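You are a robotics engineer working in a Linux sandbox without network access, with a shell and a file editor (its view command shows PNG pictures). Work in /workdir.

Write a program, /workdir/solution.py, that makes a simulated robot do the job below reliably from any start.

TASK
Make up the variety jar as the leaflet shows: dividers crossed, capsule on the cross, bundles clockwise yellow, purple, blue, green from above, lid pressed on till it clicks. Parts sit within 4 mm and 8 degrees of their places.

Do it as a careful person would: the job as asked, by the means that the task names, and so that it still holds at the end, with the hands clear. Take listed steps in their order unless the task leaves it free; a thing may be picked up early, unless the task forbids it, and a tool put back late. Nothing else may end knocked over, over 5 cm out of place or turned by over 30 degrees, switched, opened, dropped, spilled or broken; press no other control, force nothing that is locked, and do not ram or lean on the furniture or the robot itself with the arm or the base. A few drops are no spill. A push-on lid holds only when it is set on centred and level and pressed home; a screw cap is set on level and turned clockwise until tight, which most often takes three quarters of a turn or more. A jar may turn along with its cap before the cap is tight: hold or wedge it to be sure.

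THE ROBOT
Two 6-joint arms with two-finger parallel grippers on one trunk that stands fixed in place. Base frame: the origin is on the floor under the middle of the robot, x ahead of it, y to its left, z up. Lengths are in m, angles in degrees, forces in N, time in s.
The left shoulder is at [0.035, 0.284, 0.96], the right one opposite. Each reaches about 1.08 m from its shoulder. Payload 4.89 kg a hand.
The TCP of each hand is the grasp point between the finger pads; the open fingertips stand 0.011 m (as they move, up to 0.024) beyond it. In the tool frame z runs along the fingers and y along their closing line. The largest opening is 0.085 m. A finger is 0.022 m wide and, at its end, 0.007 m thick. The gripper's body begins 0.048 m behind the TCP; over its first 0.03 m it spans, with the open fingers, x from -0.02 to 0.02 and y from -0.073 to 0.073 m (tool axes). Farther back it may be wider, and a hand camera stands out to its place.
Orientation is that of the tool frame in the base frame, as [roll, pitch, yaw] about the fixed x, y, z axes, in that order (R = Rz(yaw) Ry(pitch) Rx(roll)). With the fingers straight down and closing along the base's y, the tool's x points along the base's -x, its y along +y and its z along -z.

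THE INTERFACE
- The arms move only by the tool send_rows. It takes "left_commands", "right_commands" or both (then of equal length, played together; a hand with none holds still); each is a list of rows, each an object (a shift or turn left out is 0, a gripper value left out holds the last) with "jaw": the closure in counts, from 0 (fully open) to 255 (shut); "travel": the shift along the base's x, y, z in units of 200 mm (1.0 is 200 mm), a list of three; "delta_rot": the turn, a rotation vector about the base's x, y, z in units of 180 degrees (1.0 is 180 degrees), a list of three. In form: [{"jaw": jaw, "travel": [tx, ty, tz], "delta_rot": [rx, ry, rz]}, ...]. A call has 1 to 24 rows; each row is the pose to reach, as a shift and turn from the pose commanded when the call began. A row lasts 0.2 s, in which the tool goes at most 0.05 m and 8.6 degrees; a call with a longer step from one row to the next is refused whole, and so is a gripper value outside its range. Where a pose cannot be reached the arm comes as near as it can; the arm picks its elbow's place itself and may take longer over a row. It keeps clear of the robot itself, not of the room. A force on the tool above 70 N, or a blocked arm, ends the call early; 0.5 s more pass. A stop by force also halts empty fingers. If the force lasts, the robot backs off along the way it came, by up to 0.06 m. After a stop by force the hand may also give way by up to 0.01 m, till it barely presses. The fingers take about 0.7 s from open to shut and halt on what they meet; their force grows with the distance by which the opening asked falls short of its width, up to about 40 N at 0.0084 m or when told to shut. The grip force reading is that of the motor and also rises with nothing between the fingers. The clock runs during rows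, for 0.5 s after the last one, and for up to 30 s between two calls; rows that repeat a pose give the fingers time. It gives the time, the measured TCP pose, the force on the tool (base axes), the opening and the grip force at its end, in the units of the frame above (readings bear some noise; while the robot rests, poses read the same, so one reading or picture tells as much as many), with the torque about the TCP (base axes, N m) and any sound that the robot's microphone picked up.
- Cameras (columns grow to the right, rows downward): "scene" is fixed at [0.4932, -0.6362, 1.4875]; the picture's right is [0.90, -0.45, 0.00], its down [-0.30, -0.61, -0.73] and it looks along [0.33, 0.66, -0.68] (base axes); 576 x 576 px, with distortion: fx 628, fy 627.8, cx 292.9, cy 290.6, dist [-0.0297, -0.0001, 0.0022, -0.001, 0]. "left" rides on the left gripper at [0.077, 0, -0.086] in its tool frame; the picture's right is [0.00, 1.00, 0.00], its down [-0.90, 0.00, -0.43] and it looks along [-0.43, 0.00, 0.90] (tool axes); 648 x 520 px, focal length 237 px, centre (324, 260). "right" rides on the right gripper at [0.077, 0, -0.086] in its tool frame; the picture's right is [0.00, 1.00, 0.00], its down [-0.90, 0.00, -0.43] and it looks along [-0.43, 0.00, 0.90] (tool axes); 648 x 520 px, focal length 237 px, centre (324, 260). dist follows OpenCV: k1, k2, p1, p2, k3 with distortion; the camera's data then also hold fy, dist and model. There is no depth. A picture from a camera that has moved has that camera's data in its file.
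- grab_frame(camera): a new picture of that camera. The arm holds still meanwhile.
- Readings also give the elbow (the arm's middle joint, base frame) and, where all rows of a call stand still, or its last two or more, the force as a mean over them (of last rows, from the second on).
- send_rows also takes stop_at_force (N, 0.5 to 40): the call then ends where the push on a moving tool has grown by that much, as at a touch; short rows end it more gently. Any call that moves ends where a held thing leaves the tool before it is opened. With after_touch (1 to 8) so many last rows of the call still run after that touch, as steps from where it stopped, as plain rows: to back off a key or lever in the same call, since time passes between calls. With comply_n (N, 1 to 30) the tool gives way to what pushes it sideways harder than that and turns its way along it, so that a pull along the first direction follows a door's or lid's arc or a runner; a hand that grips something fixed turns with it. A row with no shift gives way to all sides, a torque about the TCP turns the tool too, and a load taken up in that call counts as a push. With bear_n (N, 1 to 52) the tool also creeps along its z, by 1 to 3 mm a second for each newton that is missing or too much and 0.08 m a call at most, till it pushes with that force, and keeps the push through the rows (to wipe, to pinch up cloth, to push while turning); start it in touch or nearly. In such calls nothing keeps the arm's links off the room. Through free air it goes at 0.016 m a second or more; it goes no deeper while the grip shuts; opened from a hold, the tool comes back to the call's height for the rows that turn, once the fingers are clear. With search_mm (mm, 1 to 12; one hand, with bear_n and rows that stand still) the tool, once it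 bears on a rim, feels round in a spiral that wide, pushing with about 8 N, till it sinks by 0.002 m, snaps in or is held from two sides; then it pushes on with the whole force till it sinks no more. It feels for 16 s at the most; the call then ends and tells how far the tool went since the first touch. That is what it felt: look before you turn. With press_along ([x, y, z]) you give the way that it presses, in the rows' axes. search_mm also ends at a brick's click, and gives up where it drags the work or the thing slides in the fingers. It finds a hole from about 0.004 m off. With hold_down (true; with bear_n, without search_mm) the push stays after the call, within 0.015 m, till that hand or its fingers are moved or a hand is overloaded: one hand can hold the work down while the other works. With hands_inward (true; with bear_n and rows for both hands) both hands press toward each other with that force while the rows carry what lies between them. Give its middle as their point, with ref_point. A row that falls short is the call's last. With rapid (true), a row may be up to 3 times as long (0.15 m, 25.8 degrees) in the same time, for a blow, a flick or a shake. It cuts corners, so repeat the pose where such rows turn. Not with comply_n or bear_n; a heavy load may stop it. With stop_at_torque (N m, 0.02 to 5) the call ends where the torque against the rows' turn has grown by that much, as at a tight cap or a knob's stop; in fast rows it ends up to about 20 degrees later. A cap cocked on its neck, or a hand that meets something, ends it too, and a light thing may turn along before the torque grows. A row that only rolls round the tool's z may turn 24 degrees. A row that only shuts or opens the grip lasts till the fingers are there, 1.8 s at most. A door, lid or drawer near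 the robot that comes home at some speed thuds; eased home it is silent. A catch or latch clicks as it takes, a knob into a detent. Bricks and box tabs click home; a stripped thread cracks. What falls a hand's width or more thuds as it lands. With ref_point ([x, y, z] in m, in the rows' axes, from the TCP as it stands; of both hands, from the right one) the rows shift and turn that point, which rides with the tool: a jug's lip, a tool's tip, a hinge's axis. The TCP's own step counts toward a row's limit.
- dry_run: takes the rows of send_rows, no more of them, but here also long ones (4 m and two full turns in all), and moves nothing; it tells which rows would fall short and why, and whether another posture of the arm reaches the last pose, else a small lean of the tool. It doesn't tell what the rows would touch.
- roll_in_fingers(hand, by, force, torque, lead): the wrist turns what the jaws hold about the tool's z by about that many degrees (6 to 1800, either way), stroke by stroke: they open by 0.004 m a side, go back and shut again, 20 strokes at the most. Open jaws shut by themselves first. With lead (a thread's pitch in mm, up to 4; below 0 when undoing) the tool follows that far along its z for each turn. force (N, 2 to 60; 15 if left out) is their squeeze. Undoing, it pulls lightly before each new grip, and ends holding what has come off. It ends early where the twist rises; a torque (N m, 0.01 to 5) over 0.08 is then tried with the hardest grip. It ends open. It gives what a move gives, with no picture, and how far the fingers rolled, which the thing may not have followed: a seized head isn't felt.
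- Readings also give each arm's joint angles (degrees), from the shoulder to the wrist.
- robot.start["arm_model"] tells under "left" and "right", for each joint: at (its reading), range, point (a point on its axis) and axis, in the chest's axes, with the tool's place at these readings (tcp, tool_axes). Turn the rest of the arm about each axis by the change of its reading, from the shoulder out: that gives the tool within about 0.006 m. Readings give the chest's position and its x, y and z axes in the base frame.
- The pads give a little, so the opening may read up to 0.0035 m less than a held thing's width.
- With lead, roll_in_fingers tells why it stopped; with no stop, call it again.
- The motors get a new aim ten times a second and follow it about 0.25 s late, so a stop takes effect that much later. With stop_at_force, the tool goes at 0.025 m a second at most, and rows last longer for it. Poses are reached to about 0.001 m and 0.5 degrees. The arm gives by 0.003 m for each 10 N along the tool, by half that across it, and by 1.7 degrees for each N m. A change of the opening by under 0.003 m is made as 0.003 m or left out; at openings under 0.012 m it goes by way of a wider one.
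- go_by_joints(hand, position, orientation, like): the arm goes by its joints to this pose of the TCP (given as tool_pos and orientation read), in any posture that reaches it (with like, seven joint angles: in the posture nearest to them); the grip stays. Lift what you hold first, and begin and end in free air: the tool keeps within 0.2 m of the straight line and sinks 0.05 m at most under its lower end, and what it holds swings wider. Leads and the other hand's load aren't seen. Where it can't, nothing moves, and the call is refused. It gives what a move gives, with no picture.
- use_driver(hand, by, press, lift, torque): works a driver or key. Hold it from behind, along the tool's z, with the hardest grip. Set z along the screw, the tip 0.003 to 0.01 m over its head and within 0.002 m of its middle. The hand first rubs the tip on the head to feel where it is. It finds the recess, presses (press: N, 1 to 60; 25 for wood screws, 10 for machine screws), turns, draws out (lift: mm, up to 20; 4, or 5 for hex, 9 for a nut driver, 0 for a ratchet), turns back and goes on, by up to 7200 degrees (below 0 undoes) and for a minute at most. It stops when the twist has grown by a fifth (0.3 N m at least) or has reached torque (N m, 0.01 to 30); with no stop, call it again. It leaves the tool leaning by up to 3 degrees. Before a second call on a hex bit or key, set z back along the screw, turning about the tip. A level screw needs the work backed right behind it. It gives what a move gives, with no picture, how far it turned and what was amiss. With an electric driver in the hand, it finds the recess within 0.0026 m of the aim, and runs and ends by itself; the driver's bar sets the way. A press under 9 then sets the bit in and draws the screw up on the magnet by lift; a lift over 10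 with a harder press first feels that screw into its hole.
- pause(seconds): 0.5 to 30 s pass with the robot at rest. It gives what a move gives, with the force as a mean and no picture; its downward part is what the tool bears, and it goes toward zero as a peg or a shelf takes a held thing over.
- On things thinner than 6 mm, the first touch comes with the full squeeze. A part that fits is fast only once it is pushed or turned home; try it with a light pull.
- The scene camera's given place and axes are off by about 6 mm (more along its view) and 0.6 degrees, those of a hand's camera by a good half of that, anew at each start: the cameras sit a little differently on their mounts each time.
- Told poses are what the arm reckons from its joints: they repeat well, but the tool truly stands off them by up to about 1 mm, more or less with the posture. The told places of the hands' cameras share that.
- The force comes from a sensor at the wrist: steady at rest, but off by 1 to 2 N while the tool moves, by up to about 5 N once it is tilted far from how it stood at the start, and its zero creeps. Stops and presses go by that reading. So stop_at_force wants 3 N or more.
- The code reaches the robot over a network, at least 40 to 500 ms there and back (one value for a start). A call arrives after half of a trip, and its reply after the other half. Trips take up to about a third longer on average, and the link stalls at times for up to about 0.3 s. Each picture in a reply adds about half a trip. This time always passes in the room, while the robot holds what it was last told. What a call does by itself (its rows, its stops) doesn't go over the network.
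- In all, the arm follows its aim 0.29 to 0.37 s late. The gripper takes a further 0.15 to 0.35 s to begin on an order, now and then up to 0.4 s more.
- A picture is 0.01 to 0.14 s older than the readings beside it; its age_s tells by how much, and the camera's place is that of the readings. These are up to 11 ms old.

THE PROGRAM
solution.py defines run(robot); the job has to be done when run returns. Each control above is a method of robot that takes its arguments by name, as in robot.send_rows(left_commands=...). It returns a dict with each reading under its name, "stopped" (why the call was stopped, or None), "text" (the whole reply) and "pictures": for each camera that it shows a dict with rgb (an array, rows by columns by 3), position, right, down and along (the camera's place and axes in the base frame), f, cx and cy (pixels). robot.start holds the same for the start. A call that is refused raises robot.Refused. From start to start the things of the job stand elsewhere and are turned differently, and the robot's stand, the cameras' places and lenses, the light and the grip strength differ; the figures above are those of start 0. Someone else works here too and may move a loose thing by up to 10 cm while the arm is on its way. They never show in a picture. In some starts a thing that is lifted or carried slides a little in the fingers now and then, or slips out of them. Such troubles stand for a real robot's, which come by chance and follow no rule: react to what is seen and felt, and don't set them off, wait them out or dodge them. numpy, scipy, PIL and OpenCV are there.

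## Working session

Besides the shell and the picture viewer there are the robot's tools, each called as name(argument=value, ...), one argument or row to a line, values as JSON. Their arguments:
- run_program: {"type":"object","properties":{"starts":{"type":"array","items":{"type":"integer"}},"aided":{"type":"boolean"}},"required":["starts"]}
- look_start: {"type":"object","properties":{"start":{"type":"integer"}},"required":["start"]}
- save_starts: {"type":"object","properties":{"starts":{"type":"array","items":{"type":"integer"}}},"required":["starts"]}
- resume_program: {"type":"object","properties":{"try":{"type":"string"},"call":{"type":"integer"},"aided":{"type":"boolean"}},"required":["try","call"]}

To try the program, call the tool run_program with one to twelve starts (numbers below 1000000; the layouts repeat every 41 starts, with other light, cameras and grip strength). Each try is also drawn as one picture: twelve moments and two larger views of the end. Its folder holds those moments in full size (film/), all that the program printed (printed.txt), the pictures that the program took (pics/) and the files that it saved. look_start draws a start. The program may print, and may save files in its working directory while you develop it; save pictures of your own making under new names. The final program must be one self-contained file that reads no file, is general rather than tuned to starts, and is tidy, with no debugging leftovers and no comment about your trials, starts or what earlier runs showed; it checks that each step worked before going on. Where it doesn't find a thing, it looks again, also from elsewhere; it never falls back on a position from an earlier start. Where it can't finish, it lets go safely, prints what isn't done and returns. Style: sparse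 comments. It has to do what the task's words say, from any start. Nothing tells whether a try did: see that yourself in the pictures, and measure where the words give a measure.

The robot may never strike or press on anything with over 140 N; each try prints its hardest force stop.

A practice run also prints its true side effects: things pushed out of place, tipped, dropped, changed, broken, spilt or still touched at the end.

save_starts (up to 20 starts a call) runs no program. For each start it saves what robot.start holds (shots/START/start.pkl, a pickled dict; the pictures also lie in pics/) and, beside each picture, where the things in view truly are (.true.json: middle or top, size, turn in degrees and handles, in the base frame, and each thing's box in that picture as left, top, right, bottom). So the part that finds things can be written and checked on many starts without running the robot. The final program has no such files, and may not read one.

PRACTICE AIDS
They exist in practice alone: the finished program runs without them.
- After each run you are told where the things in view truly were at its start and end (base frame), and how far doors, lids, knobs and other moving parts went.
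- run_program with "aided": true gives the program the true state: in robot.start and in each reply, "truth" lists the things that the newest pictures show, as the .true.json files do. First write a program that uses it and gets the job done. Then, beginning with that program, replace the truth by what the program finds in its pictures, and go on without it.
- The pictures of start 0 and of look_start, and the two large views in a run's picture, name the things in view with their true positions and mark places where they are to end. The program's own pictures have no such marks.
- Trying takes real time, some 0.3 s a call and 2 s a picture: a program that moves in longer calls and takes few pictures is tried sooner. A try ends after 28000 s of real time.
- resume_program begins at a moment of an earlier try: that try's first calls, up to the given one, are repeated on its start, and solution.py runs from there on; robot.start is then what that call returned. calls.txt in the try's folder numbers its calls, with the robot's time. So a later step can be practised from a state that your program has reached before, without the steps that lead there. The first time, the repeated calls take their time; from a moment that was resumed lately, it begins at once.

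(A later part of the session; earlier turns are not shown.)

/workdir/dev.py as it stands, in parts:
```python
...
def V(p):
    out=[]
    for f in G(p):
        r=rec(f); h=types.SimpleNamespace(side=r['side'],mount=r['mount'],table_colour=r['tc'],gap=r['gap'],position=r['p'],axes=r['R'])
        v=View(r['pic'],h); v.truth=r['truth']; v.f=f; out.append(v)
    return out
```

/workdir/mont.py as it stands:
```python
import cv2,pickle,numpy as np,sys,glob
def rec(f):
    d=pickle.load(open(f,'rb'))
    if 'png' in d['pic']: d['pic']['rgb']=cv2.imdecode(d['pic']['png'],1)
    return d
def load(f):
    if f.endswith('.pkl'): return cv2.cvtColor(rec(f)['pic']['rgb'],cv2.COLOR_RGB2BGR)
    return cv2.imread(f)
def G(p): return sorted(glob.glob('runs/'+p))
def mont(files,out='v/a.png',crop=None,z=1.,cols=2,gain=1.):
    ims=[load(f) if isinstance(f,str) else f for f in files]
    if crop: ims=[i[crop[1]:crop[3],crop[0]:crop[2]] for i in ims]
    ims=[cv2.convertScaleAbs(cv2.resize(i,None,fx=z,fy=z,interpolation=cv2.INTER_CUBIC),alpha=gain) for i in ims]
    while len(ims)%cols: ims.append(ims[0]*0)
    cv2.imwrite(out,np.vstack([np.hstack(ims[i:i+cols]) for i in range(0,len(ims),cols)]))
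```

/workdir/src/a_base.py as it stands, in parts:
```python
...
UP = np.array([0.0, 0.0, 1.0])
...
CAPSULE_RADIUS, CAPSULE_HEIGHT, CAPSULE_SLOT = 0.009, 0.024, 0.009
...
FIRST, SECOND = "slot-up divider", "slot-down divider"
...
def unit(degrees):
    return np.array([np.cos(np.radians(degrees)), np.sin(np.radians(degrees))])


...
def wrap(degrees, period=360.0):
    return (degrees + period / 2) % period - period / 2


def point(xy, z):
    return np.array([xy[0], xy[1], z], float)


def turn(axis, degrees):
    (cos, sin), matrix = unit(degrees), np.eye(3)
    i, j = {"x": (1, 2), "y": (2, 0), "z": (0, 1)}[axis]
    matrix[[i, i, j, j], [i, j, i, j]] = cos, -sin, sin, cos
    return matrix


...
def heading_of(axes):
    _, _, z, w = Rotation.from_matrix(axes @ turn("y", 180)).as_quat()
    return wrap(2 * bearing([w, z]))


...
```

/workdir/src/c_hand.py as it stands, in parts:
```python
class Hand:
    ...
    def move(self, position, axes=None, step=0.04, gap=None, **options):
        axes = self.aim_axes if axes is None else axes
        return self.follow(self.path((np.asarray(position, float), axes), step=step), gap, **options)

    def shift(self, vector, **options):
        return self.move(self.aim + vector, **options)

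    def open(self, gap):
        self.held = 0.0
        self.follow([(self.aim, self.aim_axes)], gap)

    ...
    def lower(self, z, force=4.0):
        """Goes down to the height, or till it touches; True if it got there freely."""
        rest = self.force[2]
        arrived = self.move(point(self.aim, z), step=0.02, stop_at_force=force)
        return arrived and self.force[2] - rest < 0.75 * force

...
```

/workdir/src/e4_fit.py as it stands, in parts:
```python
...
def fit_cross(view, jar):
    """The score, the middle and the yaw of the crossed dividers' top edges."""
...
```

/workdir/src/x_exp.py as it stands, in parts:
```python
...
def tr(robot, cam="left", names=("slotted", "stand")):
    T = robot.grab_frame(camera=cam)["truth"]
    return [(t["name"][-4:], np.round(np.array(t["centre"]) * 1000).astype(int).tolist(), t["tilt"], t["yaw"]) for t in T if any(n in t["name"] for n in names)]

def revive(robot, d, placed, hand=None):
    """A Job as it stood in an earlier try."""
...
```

```bash
cd /workdir && cat src/e4_fit.py src/f_scene.py src/x_exp.py; cat xb.sh cn.sh build.sh
```

```text
BUNDLE_OUTLINE = rings((0.018, -0.096), (0.018, -0.025), (0.0135, -0.007), count=24)
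LID_OUTLINE = rings((0.051, -LID_HEIGHT), (LID_RADIUS, 0.012 - LID_HEIGHT), count=60)
FAN = circle(72)


def patch_reach(view, tint, points, margin):
    """How far the tint reaches in each direction of the picture, within a margin round the points."""
    zoom, pixels = 3, view.pixels(points)
    low = np.clip(pixels.min(0) - margin - 2, 0, None).astype(int)
    high = np.clip(pixels.max(0) + margin + 3, 0, None).astype(int)
    window = np.nan_to_num(view.mask(tint)[low[1]:high[1], low[0]:high[0]])
    if min(window.shape) < 3:
        return None
    window = cv2.resize(window, None, fx=zoom, fy=zoom) > 0.5
    gate = np.zeros(window.shape, np.uint8)
    hull = cv2.convexHull(((pixels - low + 0.5) * zoom).astype(np.int32))
    cv2.fillConvexPoly(gate, hull, 1)
    cv2.polylines(gate, [hull], True, 1, int(2 * margin * zoom))
    count, labels, stats, _ = cv2.connectedComponentsWithStats(gate * window)
    areas = stats[1:, cv2.CC_STAT_AREA]
    if count < 2 or areas.max() < 8 * zoom ** 2:
        return None
    kept = np.r_[False, areas > 4 * zoom ** 2][labels].astype(np.uint8)
    edge = (cv2.convexHull(cv2.findNonZero(kept))[:, 0] + 0.5) / zoom - 0.5 + low
    return (edge @ FAN.T).max(0)


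def fit_outline(views, tint, shape, start, spread, margins):
    """Fits the outline of the convex `shape(x)` to the tint's patch; gives x and the mean miss in pixels."""
    start, x = np.array(start, float), np.full(len(start) + 1, 0.05)

    def misses(x):
        points = shape(start + x[:-1] * spread)
        return np.concatenate([((view.pixels(points) @ FAN.T).max(0) + x[-1] - reach)[shown] / 0.6
                               for view, reach, shown in patches] + [2 * x])

    for margin in margins:
        points, patches = shape(start + x[:-1] * spread), []
        for view in views:
            reach, pixels = patch_reach(view, tint, points, margin), view.pixels(points)
            if reach is None:
                continue
            beyond = pixels[(pixels @ FAN.T).argmax(0)] + 2 * FAN
            shown = np.isfinite(map_coordinates(view.blind, beyond.T[::-1], order=1, cval=np.nan))
            shown &= reach < (pixels @ FAN.T).max(0) + margin - 0.7
            if shown.sum() >= 18:
                patches.append((view, reach, shown))
        if not patches:
            return start, np.inf
        limit = np.r_[np.full(len(start), 4), 1]
        fit = least_squares(misses, x, bounds=(-limit, limit), loss="soft_l1")
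        x = fit.x
    return start + x[:-1] * spread, 0.6 * abs(fit.fun[:-len(x)]).mean()


def fit_upright(view, tint, outline, top, rise=0.0002):
    """Where the top of an upright round part is, and the miss; its height may be off by `rise`."""
    return fit_outline([view], tint, lambda x: x + outline, top, np.array([0.01, 0.01, rise]), (10, 4, 2.5))


def card_points(x, across, down):
    """Points on a card whose top edge has its middle at x[:3], and which has the yaw x[3] and the lean x[4]."""
    return x[:3] + np.c_[across, np.zeros(len(down)), np.negative(down)] @ (turn("z", x[3]) @ turn("x", x[4])).T


def fit_card(views, card):
    def shape(x):
        face = card_points(x, np.array([-1, 1, -1, 1]) * CARD / 2, [0, 0] + 2 * [CARD_TOP - STAND_TOP + 0.002])
        return np.vstack([face + side * point(0.001 * unit(x[3] + 90), 0) for side in (-1, 1)])
    return fit_outline(views, "pink", shape, card, np.array([0.01, 0.01, 0.0002, 10, 1.5]), (14, 6, 3))


def ridge(distance):
    return (1 - distance ** 2) * np.exp(-distance ** 2 / 2)


def match(view, image, middle, reach, size, step, patterns):
    """Slides patterns over the picture, laid flat at the height of `middle`; gives the best score, place and label.

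    `patterns(offsets, blur)` yields labels and kernels.
    """
    inner, outer = round(size / step), round((size + reach) / step)
    cells = middle[:2] + grid((-outer, outer + 1), (-outer, outer + 1), 1) * step
    flat = view.sample(image, lift(cells, middle[2]))
    flat = np.where(np.isfinite(flat), flat, np.nan_to_num(flat).mean()).astype(np.float32)
    blur, best = 0.7 * (view.eye[2] - middle[2]) / view.matrix[0, 0], (-1.0, None, None)
    for label, kernel in patterns(grid((-inner, inner + 1), (-inner, inner + 1), 1) * step, blur):
        kernel = kernel - abs(kernel) * kernel.sum() / abs(kernel).sum()
        score = cv2.matchTemplate(flat, (2 * kernel / abs(kernel).sum()).astype(np.float32), cv2.TM_CCORR)
        if score.max() > best[0]:
            best = score.max(), cells[inner:-inner, inner:-inner].reshape(-1, 2)[score.argmax()], label
    return best


def fit_crimps(view, top, reach):
    """The score and the middle of the pentagon that a bundle's five crimped ends form."""
    def pentagons(offsets, blur):
        for phase in range(0, 72, 6):
            along = (offsets @ turn("z", phase)[:2, :2] @ circle(5).T).max(-1)
            yield phase, ridge((along - 0.012) / (blur + 0.0005)) * (np.linalg.norm(offsets, axis=-1) < 1.13 * along)
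    return match(view, np.log(view.rgb.min(2) + 12), top, reach, 0.02, 0.0003, pentagons)[:2]


def fit_disc(view, top, reach):
    """The score and the middle of the white disc on the capsule."""
    def disc(offsets, blur):
        distance = (np.linalg.norm(offsets, axis=-1) - 0.0066) / (blur + 0.0003)
        yield None, distance * np.exp(-distance ** 2 / 2)
    red, blue = view.rgb[..., 0], view.rgb[..., 2]
    return match(view, (red - blue) / (red + blue + 20), top, reach, 0.01, 0.0001, disc)[:2]


def fit_cross(view, jar):
    """The score, the middle and the yaw of the crossed dividers' top edges."""
    def crosses(offsets, blur):
        for yaw in np.arange(-14, 14.1, 1.0):
            distances = abs(offsets @ turn("z", yaw)[:2, :2])
            yield yaw, ridge(distances.min(-1) / (blur + 0.0005)) * (abs(distances.max(-1) - 0.03) < 0.017)
    return match(view, np.log(view.rgb[..., ::2].sum(2) + 20), point(jar, CROSS_TOP), 0.007, 0.05, 0.0003, crosses)


def fit_edge(view, jar):
    """The score, the middle and the yaw of the top edge of a lone divider in the jar."""
    def edges(offsets, blur):
        for yaw in range(0, 180, 2):
            along, across = abs(offsets @ turn("z", yaw)[:2, :2]).transpose(2, 0, 1)
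            ends = (along < 0.003) | (along > 0.051)
            yield yaw, ridge(across / (blur + 0.0005)) * np.where(ends, -1, 1) * (along < 0.055)
    return match(view, np.log(view.rgb[..., ::2].sum(2) + 20), point(jar, 0.849), 0.03, 0.055, 0.0005, edges)


def patches(view, tint, z, least):
    """The middle, the yaw and the sides of each large patch of the tint, laid flat at the height."""
    _, labels, stats, _ = cv2.connectedComponentsWithStats((view.mask(tint) > 0.5).astype(np.uint8))
    for label in 1 + np.flatnonzero(stats[1:, cv2.CC_STAT_AREA] > least):
        cells = view.ground(np.argwhere(labels == label)[:, ::-1], z)
        middle, sides, yaw = cv2.minAreaRect(cells.astype(np.float32) * 1000)
        yield np.array(middle) / 1000, yaw + 90 * (sides[1] > sides[0]), np.sort(sides) / 1000


def share(view, tint, points):
    return np.nan_to_num(view.sample(view.mask(tint), points)).mean()


def slot_contrast(view, card, low, high):
    """How much the card's middle differs from its face, between these distances from its top edge."""
    across, down = np.meshgrid(np.linspace(-0.009, 0.009, 19), np.linspace(low, high, 6))
    spots = card_points(card, across.ravel(), down.ravel()).reshape(6, 19, 3)
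    profile = np.array([view.sample(np.log(view.rgb[..., k] + 8), spots).mean(0) for k in range(3)]).T
    return np.linalg.norm(profile[7:12] - np.r_[profile[:3], profile[-3:]].mean(0), axis=1).max()


def standing_cards(view):
    """The dividers that stand in the wooden stand and show a face, by name."""
    cards = {}
    for middle, yaw, sides in patches(view, "pink", 0.83, 120):
        if not 0.075 < sides[1] < 0.15:
            continue
        card, miss = fit_card([view], np.r_[middle, CARD_TOP, yaw, 0])
        face = card_points(card, *grid((-0.045, 0.046), (0.005, 0.07), 0.01).reshape(-1, 2).T)
        beside = [lift(card[:2] + grid((-0.04, 0.041), (y, y + 0.003), 0.004) @ turn("z", -card[3])[:2, :2], STAND_TOP)
                  for y in (-0.012, 0.012)]
        if (miss < 2 and share(view, "pink", face) > 0.8 and max(share(view, "warm", p) for p in beside) > 0.7
                and 0.025 < abs((view.eye - card[:3])[:2] @ unit(card[3] + 90)) < 0.17):
            slot_up = slot_contrast(view, card, 0, 0.02) > 0.65 * slot_contrast(view, card, 0.055, 0.072)
            cards[FIRST if slot_up else SECOND] = card
    return cards


def slit_yaw(view, top):
    """The yaw of the slits in the capsule's foot."""
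    foot = top - CAPSULE_HEIGHT * UP
    facing, angles = bearing(view.eye - foot), np.arange(-64, 65.0)
    wall = np.array([lift(CAPSULE_RADIUS * unit(facing + angles).T, z) for z in (0.003, 0.0045, 0.006)])
    red = np.nan_to_num(view.sample(view.rgb[..., 0] - view.rgb[..., 1], foot + wall)).mean(0)
    gaps = 1 - red / maximum_filter1d(red, 41).clip(1)
    yaws = np.arange(-45, 45, 0.5)
    weights = np.exp(-(wrap(angles - yaws[:, None], 90) / 8) ** 2) * np.cos(np.radians(angles))
    return facing + yaws[(weights @ gaps / weights.sum(1)).argmax()]


OPEN_HAND = gripper_points(FULL_GAP)
TABLE_CELLS = grid((0.6, 1.1), (-0.68, 0.68), 0.004).reshape(-1, 2)
TOPS = {"jar": JAR_RIM, "stand": STAND_TOP, "capsule": TABLE + CAPSULE_HEIGHT, "lid": TABLE + LID_HEIGHT,
        **dict.fromkeys(QUARTERS, BUNDLE_TOP)}
LEAST_LIKENESS = {"jar": 0.35, "stand": 0.06, "capsule": 0.03, "lid": 0.3, **dict.fromkeys(QUARTERS, 0.1)}


def measure(view, name, top):
    """The top of a round part that stands near `top`; None if it does not show there."""
    if name == "lid":
        top, miss = fit_upright(view, "warm", LID_OUTLINE, top)
        return top if miss < 1.2 else None
    score, middle = fit_disc(view, top, 0.01) if name == "capsule" else fit_crimps(view, top, 0.026)
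    return point(middle, top[2]) if score > (0.09 if name == "capsule" else 0.2) else None


class Scene:
    """What is known of the table, and the looks that keep it up to date."""

    def __init__(self, robot):
        self.robot = robot
        self.hands = [Hand(robot, "left"), Hand(robot, "right")]
        self.out = list(self.hands)
        self.tops, self.card_yaws, self.placed = {}, {}, []
        self.jar = self.holder = self.leaflet = self.stand = self.inside = None
        self.surveys = 0

    def use(self, hand):
        """Clears the table for this hand."""
        for other in self.out:
            if other is not hand:
                other.park()
        self.out = [hand] if hand else []

    def snap(self, hand, tag=""):
        reply = self.robot.grab_frame(camera=hand.side)
        SAVE(hand, reply, tag)  # dev
        return View(reply["pictures"][hand.side], hand)

    def obstacles(self, but=None):
        solids = [lambda p: p[:, 2] - TABLE + 0.008,
                  cylinder(self.jar, JAR_OUTER, JAR_RIM), cylinder(self.holder, HOLDER_RADIUS, HOLDER_TOP)]
        if self.leaflet:
            solids.append(board(*self.leaflet))
        if self.stand:
            solids.append(block(*self.stand, np.array([0.06, 0.05]), STAND_TOP))
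        for name, top in self.tops.items():
            if name in self.card_yaws and name != but:
                solids.append(block(top[:2], self.card_yaws[name], np.array([CARD / 2, 0.002]), top[2]))
            elif name not in (but, "stand"):
                radius = {"lid": LID_RADIUS, "capsule": CAPSULE_RADIUS}.get(name, BUNDLE_RADIUS)
                solids.append(cylinder(top[:2], radius, top[2]))
        return solids

    def look(self, hand, eye, headings=range(-90, 91, 30), tag=""):
        """Takes a picture with the camera as near to `eye` as the arm allows."""
        poses, solids = [], self.obstacles()
        for heading, lean in itertools.product(headings, (0, 7, 14)):
            axes = attitude(heading, lean)
            wanted = eye - axes @ CAMERA
            position = hand.within_reach(wanted, axes)
            cost = np.linalg.norm(position - wanted) + abs(heading) / 5000 + lean / 2000
            unfit = hand.spare(position, axes) < 0 or hand.clearance(position, axes, OPEN_HAND, solids) < 0.015
            poses.append((cost + unfit, position, axes))
        self.use(hand)
        hand.travel(*min(poses, key=lambda pose: pose[0])[1:], level=0.94, gap=FULL_GAP)
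        return self.snap(hand, tag)

    def off_jar(self, cells):
        return cells if self.jar is None else cells[np.hypot(*(cells - self.jar).T) > JAR_OUTER]

    def survey(self):
        """Looks over the whole table, each time from other places, and notes what stands where."""
        places = [((0.79, 0.42), (0.77, 0.11)), ((0.7, 0.3), (0.74, -0.03)),
                  ((0.8, 0.53), (0.81, 0.23))][self.surveys % 3]
        self.surveys += 1
        views = []
        for hand in sorted(self.hands, key=lambda hand: hand not in self.out):
            self.use(hand)
            for x, y in places:
                hand.travel(np.array([x, -y * hand.inward, 1.11]), attitude(0, 6), gap=FULL_GAP)
                views.append(self.snap(hand, "survey"))
            if hand.table_colour is None:
                hand.table_colour = np.mean([view.table_colour() for view in views[-2:]], 0)
        self.leaflet = find_leaflet(views) or self.leaflet
        for name in LOOKS:
            if name not in self.placed and (name != "jar" or self.jar is None):
                middle, score = vote(views, name, self.off_jar(TABLE_CELLS))
                self.tops.pop(name, None)
                if score > LEAST_LIKENESS[name]:
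                    self.tops[name] = point(middle, TOPS[name])
        if "jar" in self.tops:
            self.jar = self.holder = self.tops.pop("jar")[:2]
        return views

    def calibrate(self):
        """Finds the jar and, from its rim, how each camera sits on its hand."""
        pending = list(self.hands)
        for _ in range(3):
            self.survey()
            for hand in pending[::-1] if self.jar is not None else ():
                views = [self.look(hand, point(self.jar - back * unit(heading), height), [heading], "cal")
                         for heading, back, height in ((0, 0.02, 1.14), (0, 0.09, 1.04), (80, 0.02, 1.04),
                                                       (0, 0.02, 1.04), (-80, 0.02, 1.04))]
                found = calibrate(views, vote(views[:1], "jar", around(self.jar, 0.03, 0.003))[0])
                if found:
                    hand.mount, self.jar = found
                    self.holder = self.jar
                    pending.remove(hand)
            if not pending:
                return
            self.jar = None
        raise Trouble("the jar was not found")

    def inspect(self, hand):
        """The view into the jar by this hand, taken anew if anything has been put in since."""
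        if self.inside is None or self.inside.hand is not hand:
            for headings in (range(-90, 91, 30), (-60, 60)):
                view = self.look(hand, point(self.jar, 1.04), headings, "inside")
                middle = fit_rim(view, self.jar)
                if middle is not None:
                    self.jar, self.inside = middle, view
                    return view
            raise Trouble("the jar's rim does not show")
        return self.inside

    def cross(self, hand):
        """The middle and the yaw of the crossed dividers; None if they are not crossed."""
        score, middle, yaw = fit_cross(self.inspect(hand), self.jar)
        return (middle, yaw) if score > 0.15 else None

    def nearer(self, place):
        return self.hands[int(place[1] < 0)]

    def locate_card(self, name, hand):
        for back in (0.06, 0.11, -0.06):
            middle = self.tops.get(name, self.tops.get("stand"))
            if middle is None:
                break
            heading = wrap(self.card_yaws.get(name, 90) + 90, 180)
            view = self.look(hand, point(middle[:2] - back * unit(heading), 1.03), [heading], "stand")
            cards = {key: card for key, card in standing_cards(view).items()
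                     if key not in self.placed and np.linalg.norm(card[:2] - self.jar) > HOLDER_RADIUS}
            for key, card in cards.items():
                self.tops[key], self.card_yaws[key] = card[:3], card[3]
            if len(cards) == 2:
                self.stand = (cards[FIRST][:2] + cards[SECOND][:2]) / 2, cards[FIRST][3]
            if name in cards and np.linalg.norm(self.tops[name][:2] - middle[:2]) < 0.07:
                return True
        return False

    def relocate(self, name, view):
        """Measures a round part anew, near where it stood; False if it is not to be seen."""
        top = self.tops.pop(name)
        middle, score = vote([view], name, self.off_jar(around(top[:2], 0.13, 0.004)))
        found = measure(view, name, point(middle, top[2])) if score > LEAST_LIKENESS[name] else None
        if found is not None:
            self.tops[name] = found
        return found is not None

    def locate(self, name, hand):
        """Measures the part from close by."""
        if name in (FIRST, SECOND):
            if self.locate_card(name, hand):
                return
        else:
            for _ in range(3):
                top = self.tops[name]
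                aside = unit(bearing(top[:2] - self.jar) + 90)
                aside *= 0.07 * np.sign(aside @ (hand.base - top)[:2]) * (name == "capsule")
                eye = point(top[:2] + aside, 1.025)
                if not self.relocate(name, self.look(hand, eye, tag="top_" + name)):
                    break
                if np.linalg.norm(self.tops[name] - top) < 0.02:
                    return
        self.forget(name)
        raise Trouble("it is not where it was")

    def forget(self, name):
        self.tops.pop(name, None)
        self.card_yaws.pop(name, None)

    def unmoved(self, name, view):
        """Whether the part still stands where it was measured."""
        top = self.tops[name]
        if name in self.card_yaws:
            edge = top + lift(grid((-0.045, 0.046), (-0.003, 0.0031), 0.001) @ turn("z", -self.card_yaws[name])[:2, :2], 0.0)
            pink = view.sample(view.mask("pink"), edge)
            return np.nan_to_num(pink).max(1)[np.isfinite(pink).all(1)].mean() > 0.6
        if name in QUARTERS:
            seen, miss = fit_upright(view, name, BUNDLE_OUTLINE, top)
            return miss < 14 and np.linalg.norm(seen - top) < 0.012
        seen = measure(view, name, top)
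        if seen is not None:
            self.tops[name] = seen
        return seen is not None and np.linalg.norm(seen - top) < 0.003


def mk(robot, side):
    if "arm_model" not in robot.start:
        robot.start["arm_model"] = {"left": {"point": [[0.06, 0.42, 0]]}, "right": {"point": [[0.06, -0.42, 0]]}}
    return Hand(robot, side)
def tr(robot, cam="left", names=("slotted", "stand")):
    T = robot.grab_frame(camera=cam)["truth"]
    return [(t["name"][-4:], np.round(np.array(t["centre"]) * 1000).astype(int).tolist(), t["tilt"], t["yaw"]) for t in T if any(n in t["name"] for n in names)]

def revive(robot, d, placed, hand=None):
    """A Job as it stood in an earlier try."""
    import glob, pickle, types
    st = pickle.load(open(f"/workdir/shots/{int(d.split('start')[1]) % 41}/start.pkl", "rb"))
    robot.start.setdefault("arm_model", st["arm_model"])
    job = Job(robot)
    recs = [pickle.load(open(f, "rb")) for f in sorted(glob.glob(f"/workdir/runs/{d}/*.pkl"))]
    for r in recs:
        h = job.hands[r["side"] == "right"]
        if r["mount"].any(): h.mount = r["mount"]
        if r["tc"] is not None: h.table_colour = r["tc"]
    job.jar = job.holder = np.array([t for r in recs for t in r["truth"] if "variety" in t["name"]][0]["centre"][:2])
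    job.placed = list(placed)
    return job
#!/bin/bash
cd /workdir && ./build.sh >/dev/null && cat src/x_exp.py - >> solution.py
#!/bin/bash
# call number of the n-th saved picture
grep grab_frame runs/$1/calls.txt | sed -n "$2p"
#!/bin/bash
cd /workdir/src && cat a_base.py b_shape.py c_hand.py d_plan.py e1_view.py e2_see.py e3_find.py e4_fit.py f_scene.py g_job.py z_dev.py > ../solution.py && python3 -m py_compile ../solution.py && wc -l ../solution.py
```

```bash
cd /workdir && cat runs/034_*/printed.txt | head -40; ls runs | tail -5; sed -n 115,125p runs/033_start56/calls.txt | cut -c1-200; cat tl.py | head -30
```

```text
[0. 0.] 2.8 [0.7 0.3 1.1] [('ider', [774, 130, 800], 0, -90.0), ('ider', [774, 130, 800], 180, -180.0), ('sule', [776, 130, 863], 0, -93.0)]
[-1.1  0. ] 4.8 [ 0.3 -0.2  0.4] [('ider', [774, 130, 800], 0, -90.0), ('ider', [774, 130, 800], 180, 179.0), ('sule', [773, 130, 861], 0, -93.0)]
[ 0.  -1.1] 2.8 [ 0.4 -0.1  1.1] [('ider', [774, 130, 800], 0, -91.0), ('ider', [774, 130, 800], 180, 179.0), ('sule', [776, 128, 863], 0, -93.0)]
[0.  1.1] 3.0 [0.4 0.3 0.8] [('ider', [774, 130, 800], 0, -91.0), ('ider', [774, 130, 800], 180, 179.0), ('sule', [776, 131, 863], 0, -93.0)]
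[1.1 0. ] 3.0 [0.2 0.6 1.5] [('ider', [774, 130, 800], 0, -91.0), ('ider', [774, 130, 800], 180, 179.0), ('sule', [776, 130, 863], 0, -93.0)]
[-1.1 -1.1] 2.8 [0.3 0.5 1.5] [('ider', [774, 130, 800], 0, -91.0), ('ider', [775, 130, 800], 180, 179.0), ('sule', [774, 128, 863], 0, -93.0)]
[-1.1  1.1] 5.2 [ 0.2 -0.3 -0.4] [('ider', [774, 131, 800], 0, -92.0), ('ider', [774, 131, 800], 179, 177.0), ('sule', [773, 131, 860], 0, -93.0)]
[ 1.1 -1.1] 2.9 [ 0.2 -0.2  0.6] [('ider', [774, 131, 800], 0, -92.0), ('ider', [774, 131, 800], 179, 177.0), ('sule', [777, 128, 863], 0, -93.0)]
[1.1 1.1] 2.8 [0.4 0.5 1.2] [('ider', [774, 131, 800], 0, -92.0), ('ider', [774, 131, 800], 180, 177.0), ('sule', [777, 131, 863], 0, -93.0)]
033_start44
033_start48
033_start49
033_start56
034_start56
115 229.6 s send_rows
116 229.9 s grab_frame
117 231.7 s send_rows
118 236.0 s send_rows
119 237.8 s send_rows
120 238.8 s send_rows
121 239.1 s grab_frame
122 240.8 s send_rows
123 242.1 s send_rows
124 243.1 s send_rows
125 244.2 s send_rows
from dev import *
def tl(d,keys=('slotted','variety','capsule'),lo=0,hi=999):
    last={}
    for f in G(d+'/*.pkl')[lo:hi]:
        r=pickle.load(open(f,'rb')); out=[]
        for t in r['truth']:
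            if any(k in t['name'] for k in keys):
                s='%s%s y%.0f t%d'%(t['name'][:4]+('U' if t['tilt']<90 else 'D'),np.round(np.array(t['centre'])*1000).astype(int),t['yaw'],t['tilt'])
                if s not in last: out.append(s); last[s]=1
        if out: print(f.split('/')[-1][:-4],*out,sep=' | ')
if __name__=='__main__': tl(sys.argv[1],tuple(sys.argv[2].split(',')) if len(sys.argv)>2 else ('slotted','variety','capsule'))
```

```bash
cd /workdir && ./xb.sh <<'EOF'
def run(robot):
    job = revive(robot, '033_start56', [FIRST, SECOND])
    import glob, pickle
    side = [f for f in sorted(glob.glob('/workdir/runs/033_start56/*near_capsule.pkl'))][0].split('_')[-3]
    hand = job.hands[side == 'right']
    hand.held = 0.018
    p0, axes = hand.aim.copy(), hand.aim_axes
    base = p0 - 0.016 * UP + 0.002 * UP
    for offset in ([0, 0], [0.0011, 0], [0, 0.0011], [-0.0011, 0.0011]):
        position = base + point(offset, 0)
        hand.move(position + 0.0025 * UP, axes)
        for f in (4, 8, 12):
            hand.lower(position[2] - CAPSULE_SLOT - 0.003, f)
            print(np.array(offset) * 1000, f, "%.1f" % ((position[2] - hand.position[2]) * 1000), hand.force, tr(robot, side, ("slotted", "capsule")))
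            if position[2] - hand.position[2] > 0.008: return
        hand.shift(0.0025 * UP)
EOF
```

```text
(no output)
```

resume_program(
  try="033_start56",
  call=121,
  aided=true,
)

```text
start 56: the program ran to its end; ended at 269 s after 32 calls; force stops 0; side effects: gj capsule is still touched; picture: runs/035_start56/film.png
truly, at the start (base frame, m): slotted divider middle [0.861, 0.347, 0.798], turned -107.0 degrees; slotted divider middle [0.918, 0.33, 0.798], turned -107.0 degrees; drying capsule middle [0.79, 0.291, 0.752], turned -118.0 degrees; small bundle middle [0.859, -0.254, 0.799], turned -108.0 degrees; small bundle middle [0.773, -0.159, 0.799], turned -96.0 degrees; small bundle middle [0.769, -0.249, 0.799], turned -84.0 degrees; small bundle middle [0.863, -0.164, 0.799], turned -72.0 degrees; knobbed copper lid middle [0.827, 0.658, 0.757], turned 15.0 degrees; bundle tray middle [0.816, -0.207, 0.748], turned -93.0 degrees; variety jar middle [0.775, 0.13, 0.817], turned -90.0 degrees
truly, at the end (base frame, m): slotted divider middle [0.774, 0.129, 0.8], turned -90.0 degrees; slotted divider middle [0.774, 0.129, 0.8], turned -180.0 degrees; drying capsule middle [0.773, 0.131, 0.864], turned -97.0 degrees; small bundle middle [0.859, -0.254, 0.799], turned -108.0 degrees; small bundle middle [0.773, -0.159, 0.799], turned -96.0 degrees; small bundle middle [0.769, -0.249, 0.799], turned -84.0 degrees; small bundle middle [0.863, -0.164, 0.799], turned -72.0 degrees; knobbed copper lid middle [0.827, 0.658, 0.757], turned 15.0 degrees; variety jar middle [0.775, 0.129, 0.817], turned -90.0 degrees; divider stand middle [0.884, 0.34, 0.755], turned -107.0 degrees; leaflet middle [1.087, 0.068, 0.873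], turned -88.0 degrees; bundle tray middle [0.816, -0.207, 0.748], turned -93.0 degrees
[0 0] 4 3.1 [ 0.4 -0.1  1.4] [('ider', [774, 130, 800], 0, -90.0), ('ider', [775, 130, 800], 180, -180.0), ('sule', [776, 130, 863], 0, -96.0)]
[0 0] 8 3.4 [0.2 0.1 1.7] [('ider', [774, 130, 800], 0, -90.0), ('ider', [774, 130, 800], 180, -180.0), ('sule', [776, 130, 862], 1, -97.0)]
[0 0] 12 3.4 [ 0.3 -0.2  2. ] [('ider', [774, 130, 800], 0, -90.0), ('ider', [774, 130, 800], 180, -180.0), ('sule', [775, 130, 862], 1, -97.0)]
[1.1 0. ] 4 3.2 [0.1 0.2 1.1] [('ider', [775, 130, 800], 0, -90.0), ('ider', [775, 130, 800], 180, -180.0), ('sule', [776, 130, 862], 1, -97.0)]
[1.1 0. ] 8 3.2 [ 0.4 -0.2  1.2] [('ider', [775, 130, 800], 0, -90.0), ('ider', [775, 130, 800], 180, -180.0), ('sule', [776, 130, 862], 1, -97.0)]
[1.1 0. ] 12 3.6 [0.6 0.4 2.4] [('ider', [775, 130, 800], 0, -90.0), ('ider', [775, 130, 800], 180, -180.0), ('sule', [777, 130, 862], 2, -97.0)]
[0.  1.1] 4 3.2 [0.3 0.6 0.8] [('ider', [775, 130, 800], 0, -90.0), ('ider', [775, 130, 800], 180, -180.0), ('sule', [775, 131, 863], 1, -97.0)]
[0.  1.1] 8 3.5 [0.3 0.4 1.5] [('ider', [775, 130, 800], 0, -90.0), ('ider', [774, 130, 800], 180, -180.0), ('sule', [775, 130, 862], 2, -97.0)]
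[0.  1.1] 12 4.2 [0.2 0.  1.9] [('ider', [774, 130, 800], 0, -91.0), ('ider', [774, 130, 800], 180, -180.0), ('sule', [775, 131, 862], 5, -97.0)]
[-1.1  1.1] 4 3.7 [-0.1 -0.2  1.3] [('ider', [774, 130, 800], 0, -90.0), ('ider', [774, 130, 800], 180, -180.0), ('sule', [773, 131, 863], 5, -97.0)]
[-1.1  1.1] 8 3.9 [0.  0.  1.4] [('ider', [774, 129, 800], 0, -90.0), ('ider', [774, 130, 800], 180, -180.0), ('sule', [774, 131, 862], 5, -97.0)]
[-1.1  1.1] 12 3.8 [0.1 0.1 1.7] [('ider', [774, 129, 800], 0, -90.0), ('ider', [774, 129, 800], 180, -180.0), ('sule', [774, 130, 862], 5, -97.0)]
```

```bash
cd /workdir && for d in runs/02[5-9]_* runs/03[0-3]_*; do echo -n "$(basename $d): "; grep -o "peck[^;]*;" $d/printed.txt | tr '\n' ' '; echo; done | grep peck; cat dev.py | head -40
```

```text
027_start14: peck 14 ahead 0.1 slide 2 sunk 10.8; 
027_start7: peck 0 ahead 0.0 slide 1 sunk 10.3; 
027_start9: peck 2 ahead -0.1 slide 0 sunk 9.5; 
030_start11: peck 0 [ 0.  -1.1] slide 1 sunk 10.2; 
033_start19: peck 0 [0. 0.] slide 1 sunk 10.2; 
033_start42: peck 0 [0. 0.] slide 2 sunk 9.8; 
033_start44: peck 0 [0. 0.] slide 1 sunk 10.3; 
033_start48: peck 0 [0. 0.] slide 1 sunk 10.4; 
033_start49: peck 0 [0. 0.] slide 1 sunk 10.3; 
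033_start56: peck -4 [0. 0.] slide 2 sunk 10.3; 
import json,pickle,glob,sys,os,types,warnings
warnings.simplefilter('ignore')
from mont import *
for f in ['a_base','b_shape','c_hand','d_plan','e1_view']+[x for x in ['e2_see','e3_find','e4_fit'] if os.path.exists('src/'+x+'.py')]:
    exec(open('src/'+f+'.py').read())
def shot(s,c):
    st=pickle.load(open(f'shots/{s}/start.pkl','rb'))
    return st['pictures'][c], json.load(open(f'shots/{s}/pics/000_{c}.true.json'))['things']
class Run:
    def __init__(s,d):
        s.d=d; s.hands={k:types.SimpleNamespace(side=k,mount=np.zeros(6),table_colour=None) for k in ('left','right')}
        for k,h in s.hands.items():
            v=s.views(k+'_survey')
            if v: h.table_colour=np.median([x.table_colour() for x in v],0)
    def views(s,tag):
        out=[]
        for f in G(f'{s.d}/*{tag}*.pkl'):
            r=rec(f); h=s.hands[r['side']]; h.gap,h.position,h.axes=r['gap'],r['p'],r['R']
            v=View(r['pic'],h); v.truth=r['truth']; v.f=f; out.append(v)
        return out
    def truth(s,name,tag='survey'):
        out=[]
        for f in G(f'{s.d}/*{tag}*.pkl'):
            for t in rec(f)['truth'] or []:
                if name in t['name'] and not any(np.linalg.norm(np.subtract(t['centre'],o['centre']))<0.004 for o in out): out.append(t)
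        return out
D20=[f'020_start{k}' for k in (1,4,5,6,8,10,12,13)]
PAL=dict(yellow=(0,255,255),green=(0,255,0),blue=(255,100,0),purple=(255,0,160),orange=(0,128,255),pink=(200,150,255),lid=(0,0,200),wood=(90,130,130),white=(255,255,255))
def classes(v):
    out=np.zeros(v.rgb.shape,np.float32); best=np.zeros(v.rgb.shape[:2])
    for k,c in PAL.items():
        m=np.nan_to_num(v.mask(k)); w=m>best
        out[w]=(m[...,None]*np.array(c))[w]; best=np.maximum(best,m)
    out[np.isnan(v.blind)]=v.rgb[np.isnan(v.blind)][:,::-1]*.7+(40,0,0)
    return out.astype(np.uint8)
def bgr(v): return np.ascontiguousarray(v.rgb[...,::-1]).astype(np.uint8)
def crun(d):
    r=Run(d); jar=np.array(r.truth('variety','cal')[0]['centre'][:2]); r.jar={}
    f=f'v/cal_{d}.pkl'
    if not os.path.exists(f):
```

```bash
cd /workdir && cat > cap.py <<'EOF'
from dev import *
# error of the capsule in the fingers (truth) in the tool's heading frame at near_capsule
for f in sorted(glob.glob('runs/0[23]*/*near_capsule.pkl')):
    r=pickle.load(open(f,'rb'))
    T=r['truth'] or []
    c=[t for t in T if 'capsule' in t['name']]; d=[t for t in T if 'slotted' in t['name']]
    if not c or len(d)<2: continue
    c=c[0]; cc=np.array(c['centre']); cr=np.mean([t['centre'] for t in d],0)
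    h=heading_of(r['R']); u=unit(h); v=unit(h+90)
    e=(cc-cr)[:2]
    lean=np.degrees(np.arccos(-r['R'][2,2]))
    print(f.split('/')[1], f.split('/')[2][:9], 'head %.0f lean %.0f'%(h,lean), 'ahead %.1f side %.1f'%(e@u*1000,e@v*1000), 'z %.1f'%((cc[2]-0.879)*1000), 'tilt',c['tilt'],'yaw %.0f'%wrap(c['yaw'],90), 'cross %.0f %.0f'%tuple(wrap(t['yaw'],90) for t in d))
EOF
python3 cap.py
```

```text
020_start1 034_left_ head 36 lean 0 ahead 0.4 side -0.3 z -5.0 tilt 0 yaw 2 cross 0 0
020_start10 042_left_ head -28 lean 0 ahead 0.5 side -0.9 z -2.0 tilt 0 yaw 0 cross 0 0
020_start12 034_left_ head 25 lean 0 ahead 1.4 side -0.6 z -2.0 tilt 0 yaw 0 cross 0 0
020_start13 034_right head 4 lean 0 ahead 0.0 side 0.0 z -2.0 tilt 0 yaw -1 cross 0 0
020_start4 034_left_ head -3 lean 0 ahead 0.0 side 0.0 z -2.0 tilt 1 yaw 1 cross 0 0
020_start5 034_left_ head -40 lean 0 ahead -0.6 side 0.8 z -2.0 tilt 0 yaw 0 cross 0 0
020_start6 034_left_ head 19 lean 15 ahead -2.4 side 0.8 z -3.0 tilt 1 yaw 0 cross 0 0
020_start8 034_left_ head -25 lean 0 ahead 5.6 side -14.5 z 4.0 tilt 2 yaw 0 cross 1 -2
023_start0 040_left_ head -22 lean 0 ahead -0.2 side 0.5 z 0.0 tilt 0 yaw 0 cross -1 -1
023_start2 033_left_ head -20 lean 10 ahead -0.2 side 0.5 z 0.0 tilt 0 yaw 1 cross 0 0
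023_start3 036_right head 20 lean 10 ahead 1.3 side 0.6 z 0.0 tilt 0 yaw -1 cross 0 0
023_start4 035_left_ head -3 lean 0 ahead 1.0 side -1.0 z 0.0 tilt 0 yaw 1 cross 0 0
023_start5 035_left_ head -39 lean 0 ahead 0.0 side 0.0 z 0.0 tilt 0 yaw 1 cross 0 0
023_start6 033_left_ head 19 lean 15 ahead 1.4 side -0.5 z -1.0 tilt 0 yaw 0 cross 0 0
024_start10 035_left_ head -42 lean 0 ahead 0.4 side 0.3 z 0.0 tilt 0 yaw -3 cross 0 0
024_start12 033_left_ head 24 lean 0 ahead 0.0 side 0.0 z 0.0 tilt 0 yaw -1 cross 0 0
024_start13 037_right head 4 lean 0 ahead -0.1 side -1.0 z 0.0 tilt 1 yaw -16 cross 0 0
024_start13 047_right head 2 lean 0 ahead -0.0 side -0.5 z -1.0 tilt 1 yaw -1 cross 0 0
024_start15 048_left_ head 25 lean 0 ahead 1.8 side -0.8 z 0.0 tilt 0 yaw -3 cross 0 0
024_start16 034_left_ head 35 lean 10 ahead -0.8 side 0.6 z 0.0 tilt 0 yaw -3 cross 0 0
024_start17 042_left_ head -23 lean 0 ahead -0.9 side -0.4 z -1.0 tilt 0 yaw 1 cross 0 0
024_start18 035_left_ head 37 lean 0 ahead 0.8 side -0.6 z 0.0 tilt 0 yaw -3 cross 0 0
024_start8 035_left_ head -25 lean 0 ahead 0.0 side 0.0 z -1.0 tilt 0 yaw 0 cross 0 0
027_start14 034_left_ head 27 lean 5 ahead 1.8 side -0.9 z -2.0 tilt 0 yaw -4 cross 0 0
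027_start7 035_left_ head 1 lean 15 ahead 1.0 side -0.0 z -1.0 tilt 0 yaw 0 cross 0 0
027_start9 047_left_ head -47 lean 10 ahead 0.0 side 0.0 z 0.0 tilt 0 yaw 1 cross -3 -1
030_start11 042_left_ head -31 lean 0 ahead 0.9 side 0.5 z -1.0 tilt 0 yaw 3 cross 0 0
033_start19 045_left_ head 33 lean 5 ahead 1.0 side 0.6 z 0.0 tilt 0 yaw -2 cross 0 0
033_start42 034_left_ head 34 lean 0 ahead 1.7 side -1.1 z -1.0 tilt 0 yaw -1 cross 0 -1
033_start44 046_left_ head -24 lean 15 ahead 0.9 side 0.4 z 0.0 tilt 0 yaw -2 cross 0 0
033_start48 036_left_ head 4 lean 15 ahead -0.9 side 1.1 z 0.0 tilt 0 yaw 2 cross 0 0
033_start49 034_left_ head -21 lean 0 ahead 0.9 side 0.4 z 0.0 tilt 0 yaw 4 cross 0 0
033_start56 035_left_ head 24 lean 0 ahead 0.9 side -0.4 z 0.0 tilt 0 yaw -6 cross 0 0
033_start56 036_left_ head 27 lean 0 ahead -0.5 side -0.9 z 0.0 tilt 0 yaw -4 cross -5 -5
033_start56 037_left_ head 30 lean 0 ahead 0.4 side -0.2 z -1.0 tilt 1 yaw -3 cross -5 -5
```

```bash
cd /workdir && ./xb.sh <<'EOF'
def run(robot):
    job = revive(robot, '033_start56', [FIRST, SECOND])
    hand = job.hands[0]; side = "left"
    hand.held = 0.018
    p0, axes = hand.aim.copy(), turn("z", 3) @ hand.aim_axes
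    base = p0 - 0.016 * UP + 0.002 * UP
    for offset in ([0, 0], [-0.0011, 0], [-0.0011, 0.0011]):
        position = base + point(offset, 0)
        hand.move(position + 0.0025 * UP, axes)
        for f in (4, 4, 8, 12):
            hand.lower(position[2] - CAPSULE_SLOT - 0.003, f)
            print(np.array(offset) * 1000, f, "%.1f" % ((position[2] - hand.position[2]) * 1000), hand.force, tr(robot, side, ("slotted", "capsule")))
            if position[2] - hand.position[2] > 0.008: return
            if position[2] - hand.position[2] < 0.004: break
        hand.shift(0.0025 * UP)
EOF
```

```text
(no output)
```

resume_program(
  try="033_start56",
  call=121,
  aided=true,
)

```text
start 56: the program ran to its end; ended at 251 s after 12 calls; force stops 0; side effects: gj capsule is still touched; picture: runs/036_start56/film.png
truly, at the start (base frame, m): slotted divider middle [0.861, 0.347, 0.798], turned -107.0 degrees; slotted divider middle [0.918, 0.33, 0.798], turned -107.0 degrees; drying capsule middle [0.79, 0.291, 0.752], turned -118.0 degrees; small bundle middle [0.859, -0.254, 0.799], turned -108.0 degrees; small bundle middle [0.773, -0.159, 0.799], turned -96.0 degrees; small bundle middle [0.769, -0.249, 0.799], turned -84.0 degrees; small bundle middle [0.863, -0.164, 0.799], turned -72.0 degrees; knobbed copper lid middle [0.827, 0.658, 0.757], turned 15.0 degrees; bundle tray middle [0.816, -0.207, 0.748], turned -93.0 degrees; variety jar middle [0.775, 0.13, 0.817], turned -90.0 degrees
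truly, at the end (base frame, m): slotted divider middle [0.774, 0.13, 0.8], turned -95.0 degrees; slotted divider middle [0.774, 0.13, 0.8], turned 176.0 degrees; drying capsule middle [0.774, 0.13, 0.864], turned -94.0 degrees; small bundle middle [0.859, -0.254, 0.799], turned -108.0 degrees; small bundle middle [0.773, -0.159, 0.799], turned -96.0 degrees; small bundle middle [0.769, -0.249, 0.799], turned -84.0 degrees; small bundle middle [0.863, -0.164, 0.799], turned -72.0 degrees; knobbed copper lid middle [0.827, 0.658, 0.757], turned 15.0 degrees; variety jar middle [0.775, 0.13, 0.817], turned -90.0 degrees; divider stand middle [0.884, 0.34, 0.755], turned -107.0 degrees; leaflet middle [1.087, 0.068, 0.873], turned -88.0 degrees; bundle tray middle [0.816, -0.207, 0.748], turned -93.0 degrees
[0 0] 4 3.0 [ 0.5 -0.1  1.3] [('ider', [774, 130, 800], 0, -90.0), ('ider', [774, 130, 800], 180, -180.0), ('sule', [776, 130, 863], 0, -94.0)]
[-1.1  0. ] 4 3.0 [0.1 0.  1.3] [('ider', [775, 130, 800], 0, -90.0), ('ider', [775, 130, 800], 180, -180.0), ('sule', [774, 130, 863], 0, -94.0)]
[-1.1  1.1] 4 3.3 [ 0.4  0.  -0.4] [('ider', [774, 130, 800], 0, -95.0), ('ider', [774, 130, 800], 180, 176.0), ('sule', [774, 130, 862], 0, -94.0)]
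```

```bash
cd /workdir && sed -n 40,80p dev.py; cat > cap2.py <<'EOF'
from dev import *
for v in V('0[23][347]_*/*near_capsule*'):
    T=v.truth; d=[t for t in T if 'slotted' in t['name']]
    if len(d)<2: continue
    jar=np.array([t for t in T if 'variety' in t['name']][0]['centre'][:2])
    s,m,y=fit_cross(v,jar)
    print(v.f.split('/')[1], '%.2f'%s, np.round((m-np.mean([t['centre'][:2] for t in d],0))*1000,1), y, [wrap(t['yaw'],90) for t in d])
EOF
python3 cap2.py
```

```text
    if not os.path.exists(f):
        pickle.dump({s:calibrate(r.views(s+'_cal'),jar) for s in ('left','right')},open(f,'wb'))
    for s,(m,c) in pickle.load(open(f,'rb')).items(): r.hands[s].mount=m; r.jar[s]=c
    return r
def zoom(v,P,half=60,z=4,lines=(),gain=1.3,im=None):
    c=v.pixels(P); x0,y0=int(c[0])-half,int(c[1])-half
    im=bgr(v) if im is None else im
    M=np.array([[z,0,-x0*z+(z-1)/2],[0,z,-y0*z+(z-1)/2]],float)
    o=cv2.convertScaleAbs(cv2.warpAffine(im,M,(2*half*z,2*half*z),flags=cv2.INTER_CUBIC),alpha=gain)
    for L in lines:
        q=(v.pixels(L)@M[:,:2].T+M[:,2])
        cv2.polylines(o,[np.round(q*16).astype(np.int32)],True,(0,255,0),1,cv2.LINE_AA,4)
    return o
np.set_printoptions(precision=2,suppress=True,linewidth=200)
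def hull3(v,P):
    px=v.pixels(P); return P[cv2.convexHull(px.astype(np.float32),returnPoints=False)[:,0]]
def colour(v,t):
    return max(QUARTERS,key=lambda c:np.nansum(v.sample(v.mask(c),rings((.007,.76),(.007,.83),(.007,.84))+point(t['centre'],0))))
def target(v):
    name=v.f.split('_')[-1][:-4]
    key={'capsule':'capsule','lid':'copper lid'}.get(name,'bundle')
    t=min([t for t in v.truth if key in t['name']],key=lambda t:np.linalg.norm(point(t['centre'],t['foot_top_z'][1])-v.tool))
    if name in QUARTERS: name=max(QUARTERS,key=lambda c:np.nansum(v.sample(v.mask(c),rings((.007,.02),(.007,.085),(.007,.095))+point(t['centre'],t['foot_top_z'][0]))))
    return name,point(t['centre'],t['foot_top_z'][0]),t
def V(p):
    out=[]
    for f in G(p):
        r=rec(f); h=types.SimpleNamespace(side=r['side'],mount=r['mount'],table_colour=r['tc'],gap=r['gap'],position=r['p'],axes=r['R'])
        v=View(r['pic'],h); v.truth=r['truth']; v.f=f; out.append(v)
    return out
023_start0 0.15 [-0.2  0.4] -1.0 [-1.0, -1.0]
023_start2 0.07 [-0.3  0.8] 1.0 [0.0, 0.0]
023_start3 0.06 [ 3.9 -4.2] -6.0 [0.0, 0.0]
023_start4 0.17 [-0.3  0.3] 0.0 [0.0, 0.0]
023_start5 0.17 [-1.5 -1.9] -3.0 [0.0, 0.0]
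023_start6 0.07 [ 1.4 -0.6] -1.0 [0.0, 0.0]
024_start10 0.13 [-0.2 -0.9] -2.0 [0.0, 0.0]
024_start12 0.17 [-0.2  0. ] 1.0 [0.0, 0.0]
024_start13 0.18 [-1.1 -1.5] 0.0 [0.0, 0.0]
024_start13 0.19 [-1.7 -0.8] 0.0 [0.0, 0.0]
024_start15 0.16 [ 0.  -1.1] 0.0 [0.0, 0.0]
024_start16 0.09 [5.1 0. ] 0.0 [0.0, 0.0]
024_start17 0.16 [-1.5 -0.6] -1.0 [0.0, 0.0]
024_start18 0.16 [-1.2  0.1] 2.0 [0.0, 0.0]
024_start8 0.17 [-0.5  0.6] 0.0 [0.0, 0.0]
027_start14 0.10 [ 5.  -0.7] 0.0 [0.0, 0.0]
027_start7 0.10 [-7.9  0.9] 2.0 [0.0, 0.0]
027_start9 0.21 [ 1.7 -0.4] 0.0 [-3.0, -1.0]
033_start19 0.13 [-1.   0.7] 1.0 [0.0, 0.0]
033_start42 0.19 [0.3 0.9] 1.0 [0.0, -1.0]
033_start44 0.09 [2.6 3. ] 4.0 [0.0, 0.0]
033_start48 0.07 [-1.5 -0.2] 0.0 [0.0, 0.0]
033_start49 0.16 [0.6 0.6] 1.0 [0.0, 0.0]
033_start56 0.13 [-0.5 -0.3] 0.0 [0.0, 0.0]
033_start56 0.16 [-0.5  0. ] -5.0 [-5.0, -5.0]
033_start56 0.17 [-1.  -0.4] -5.0 [-5.0, -5.0]
```

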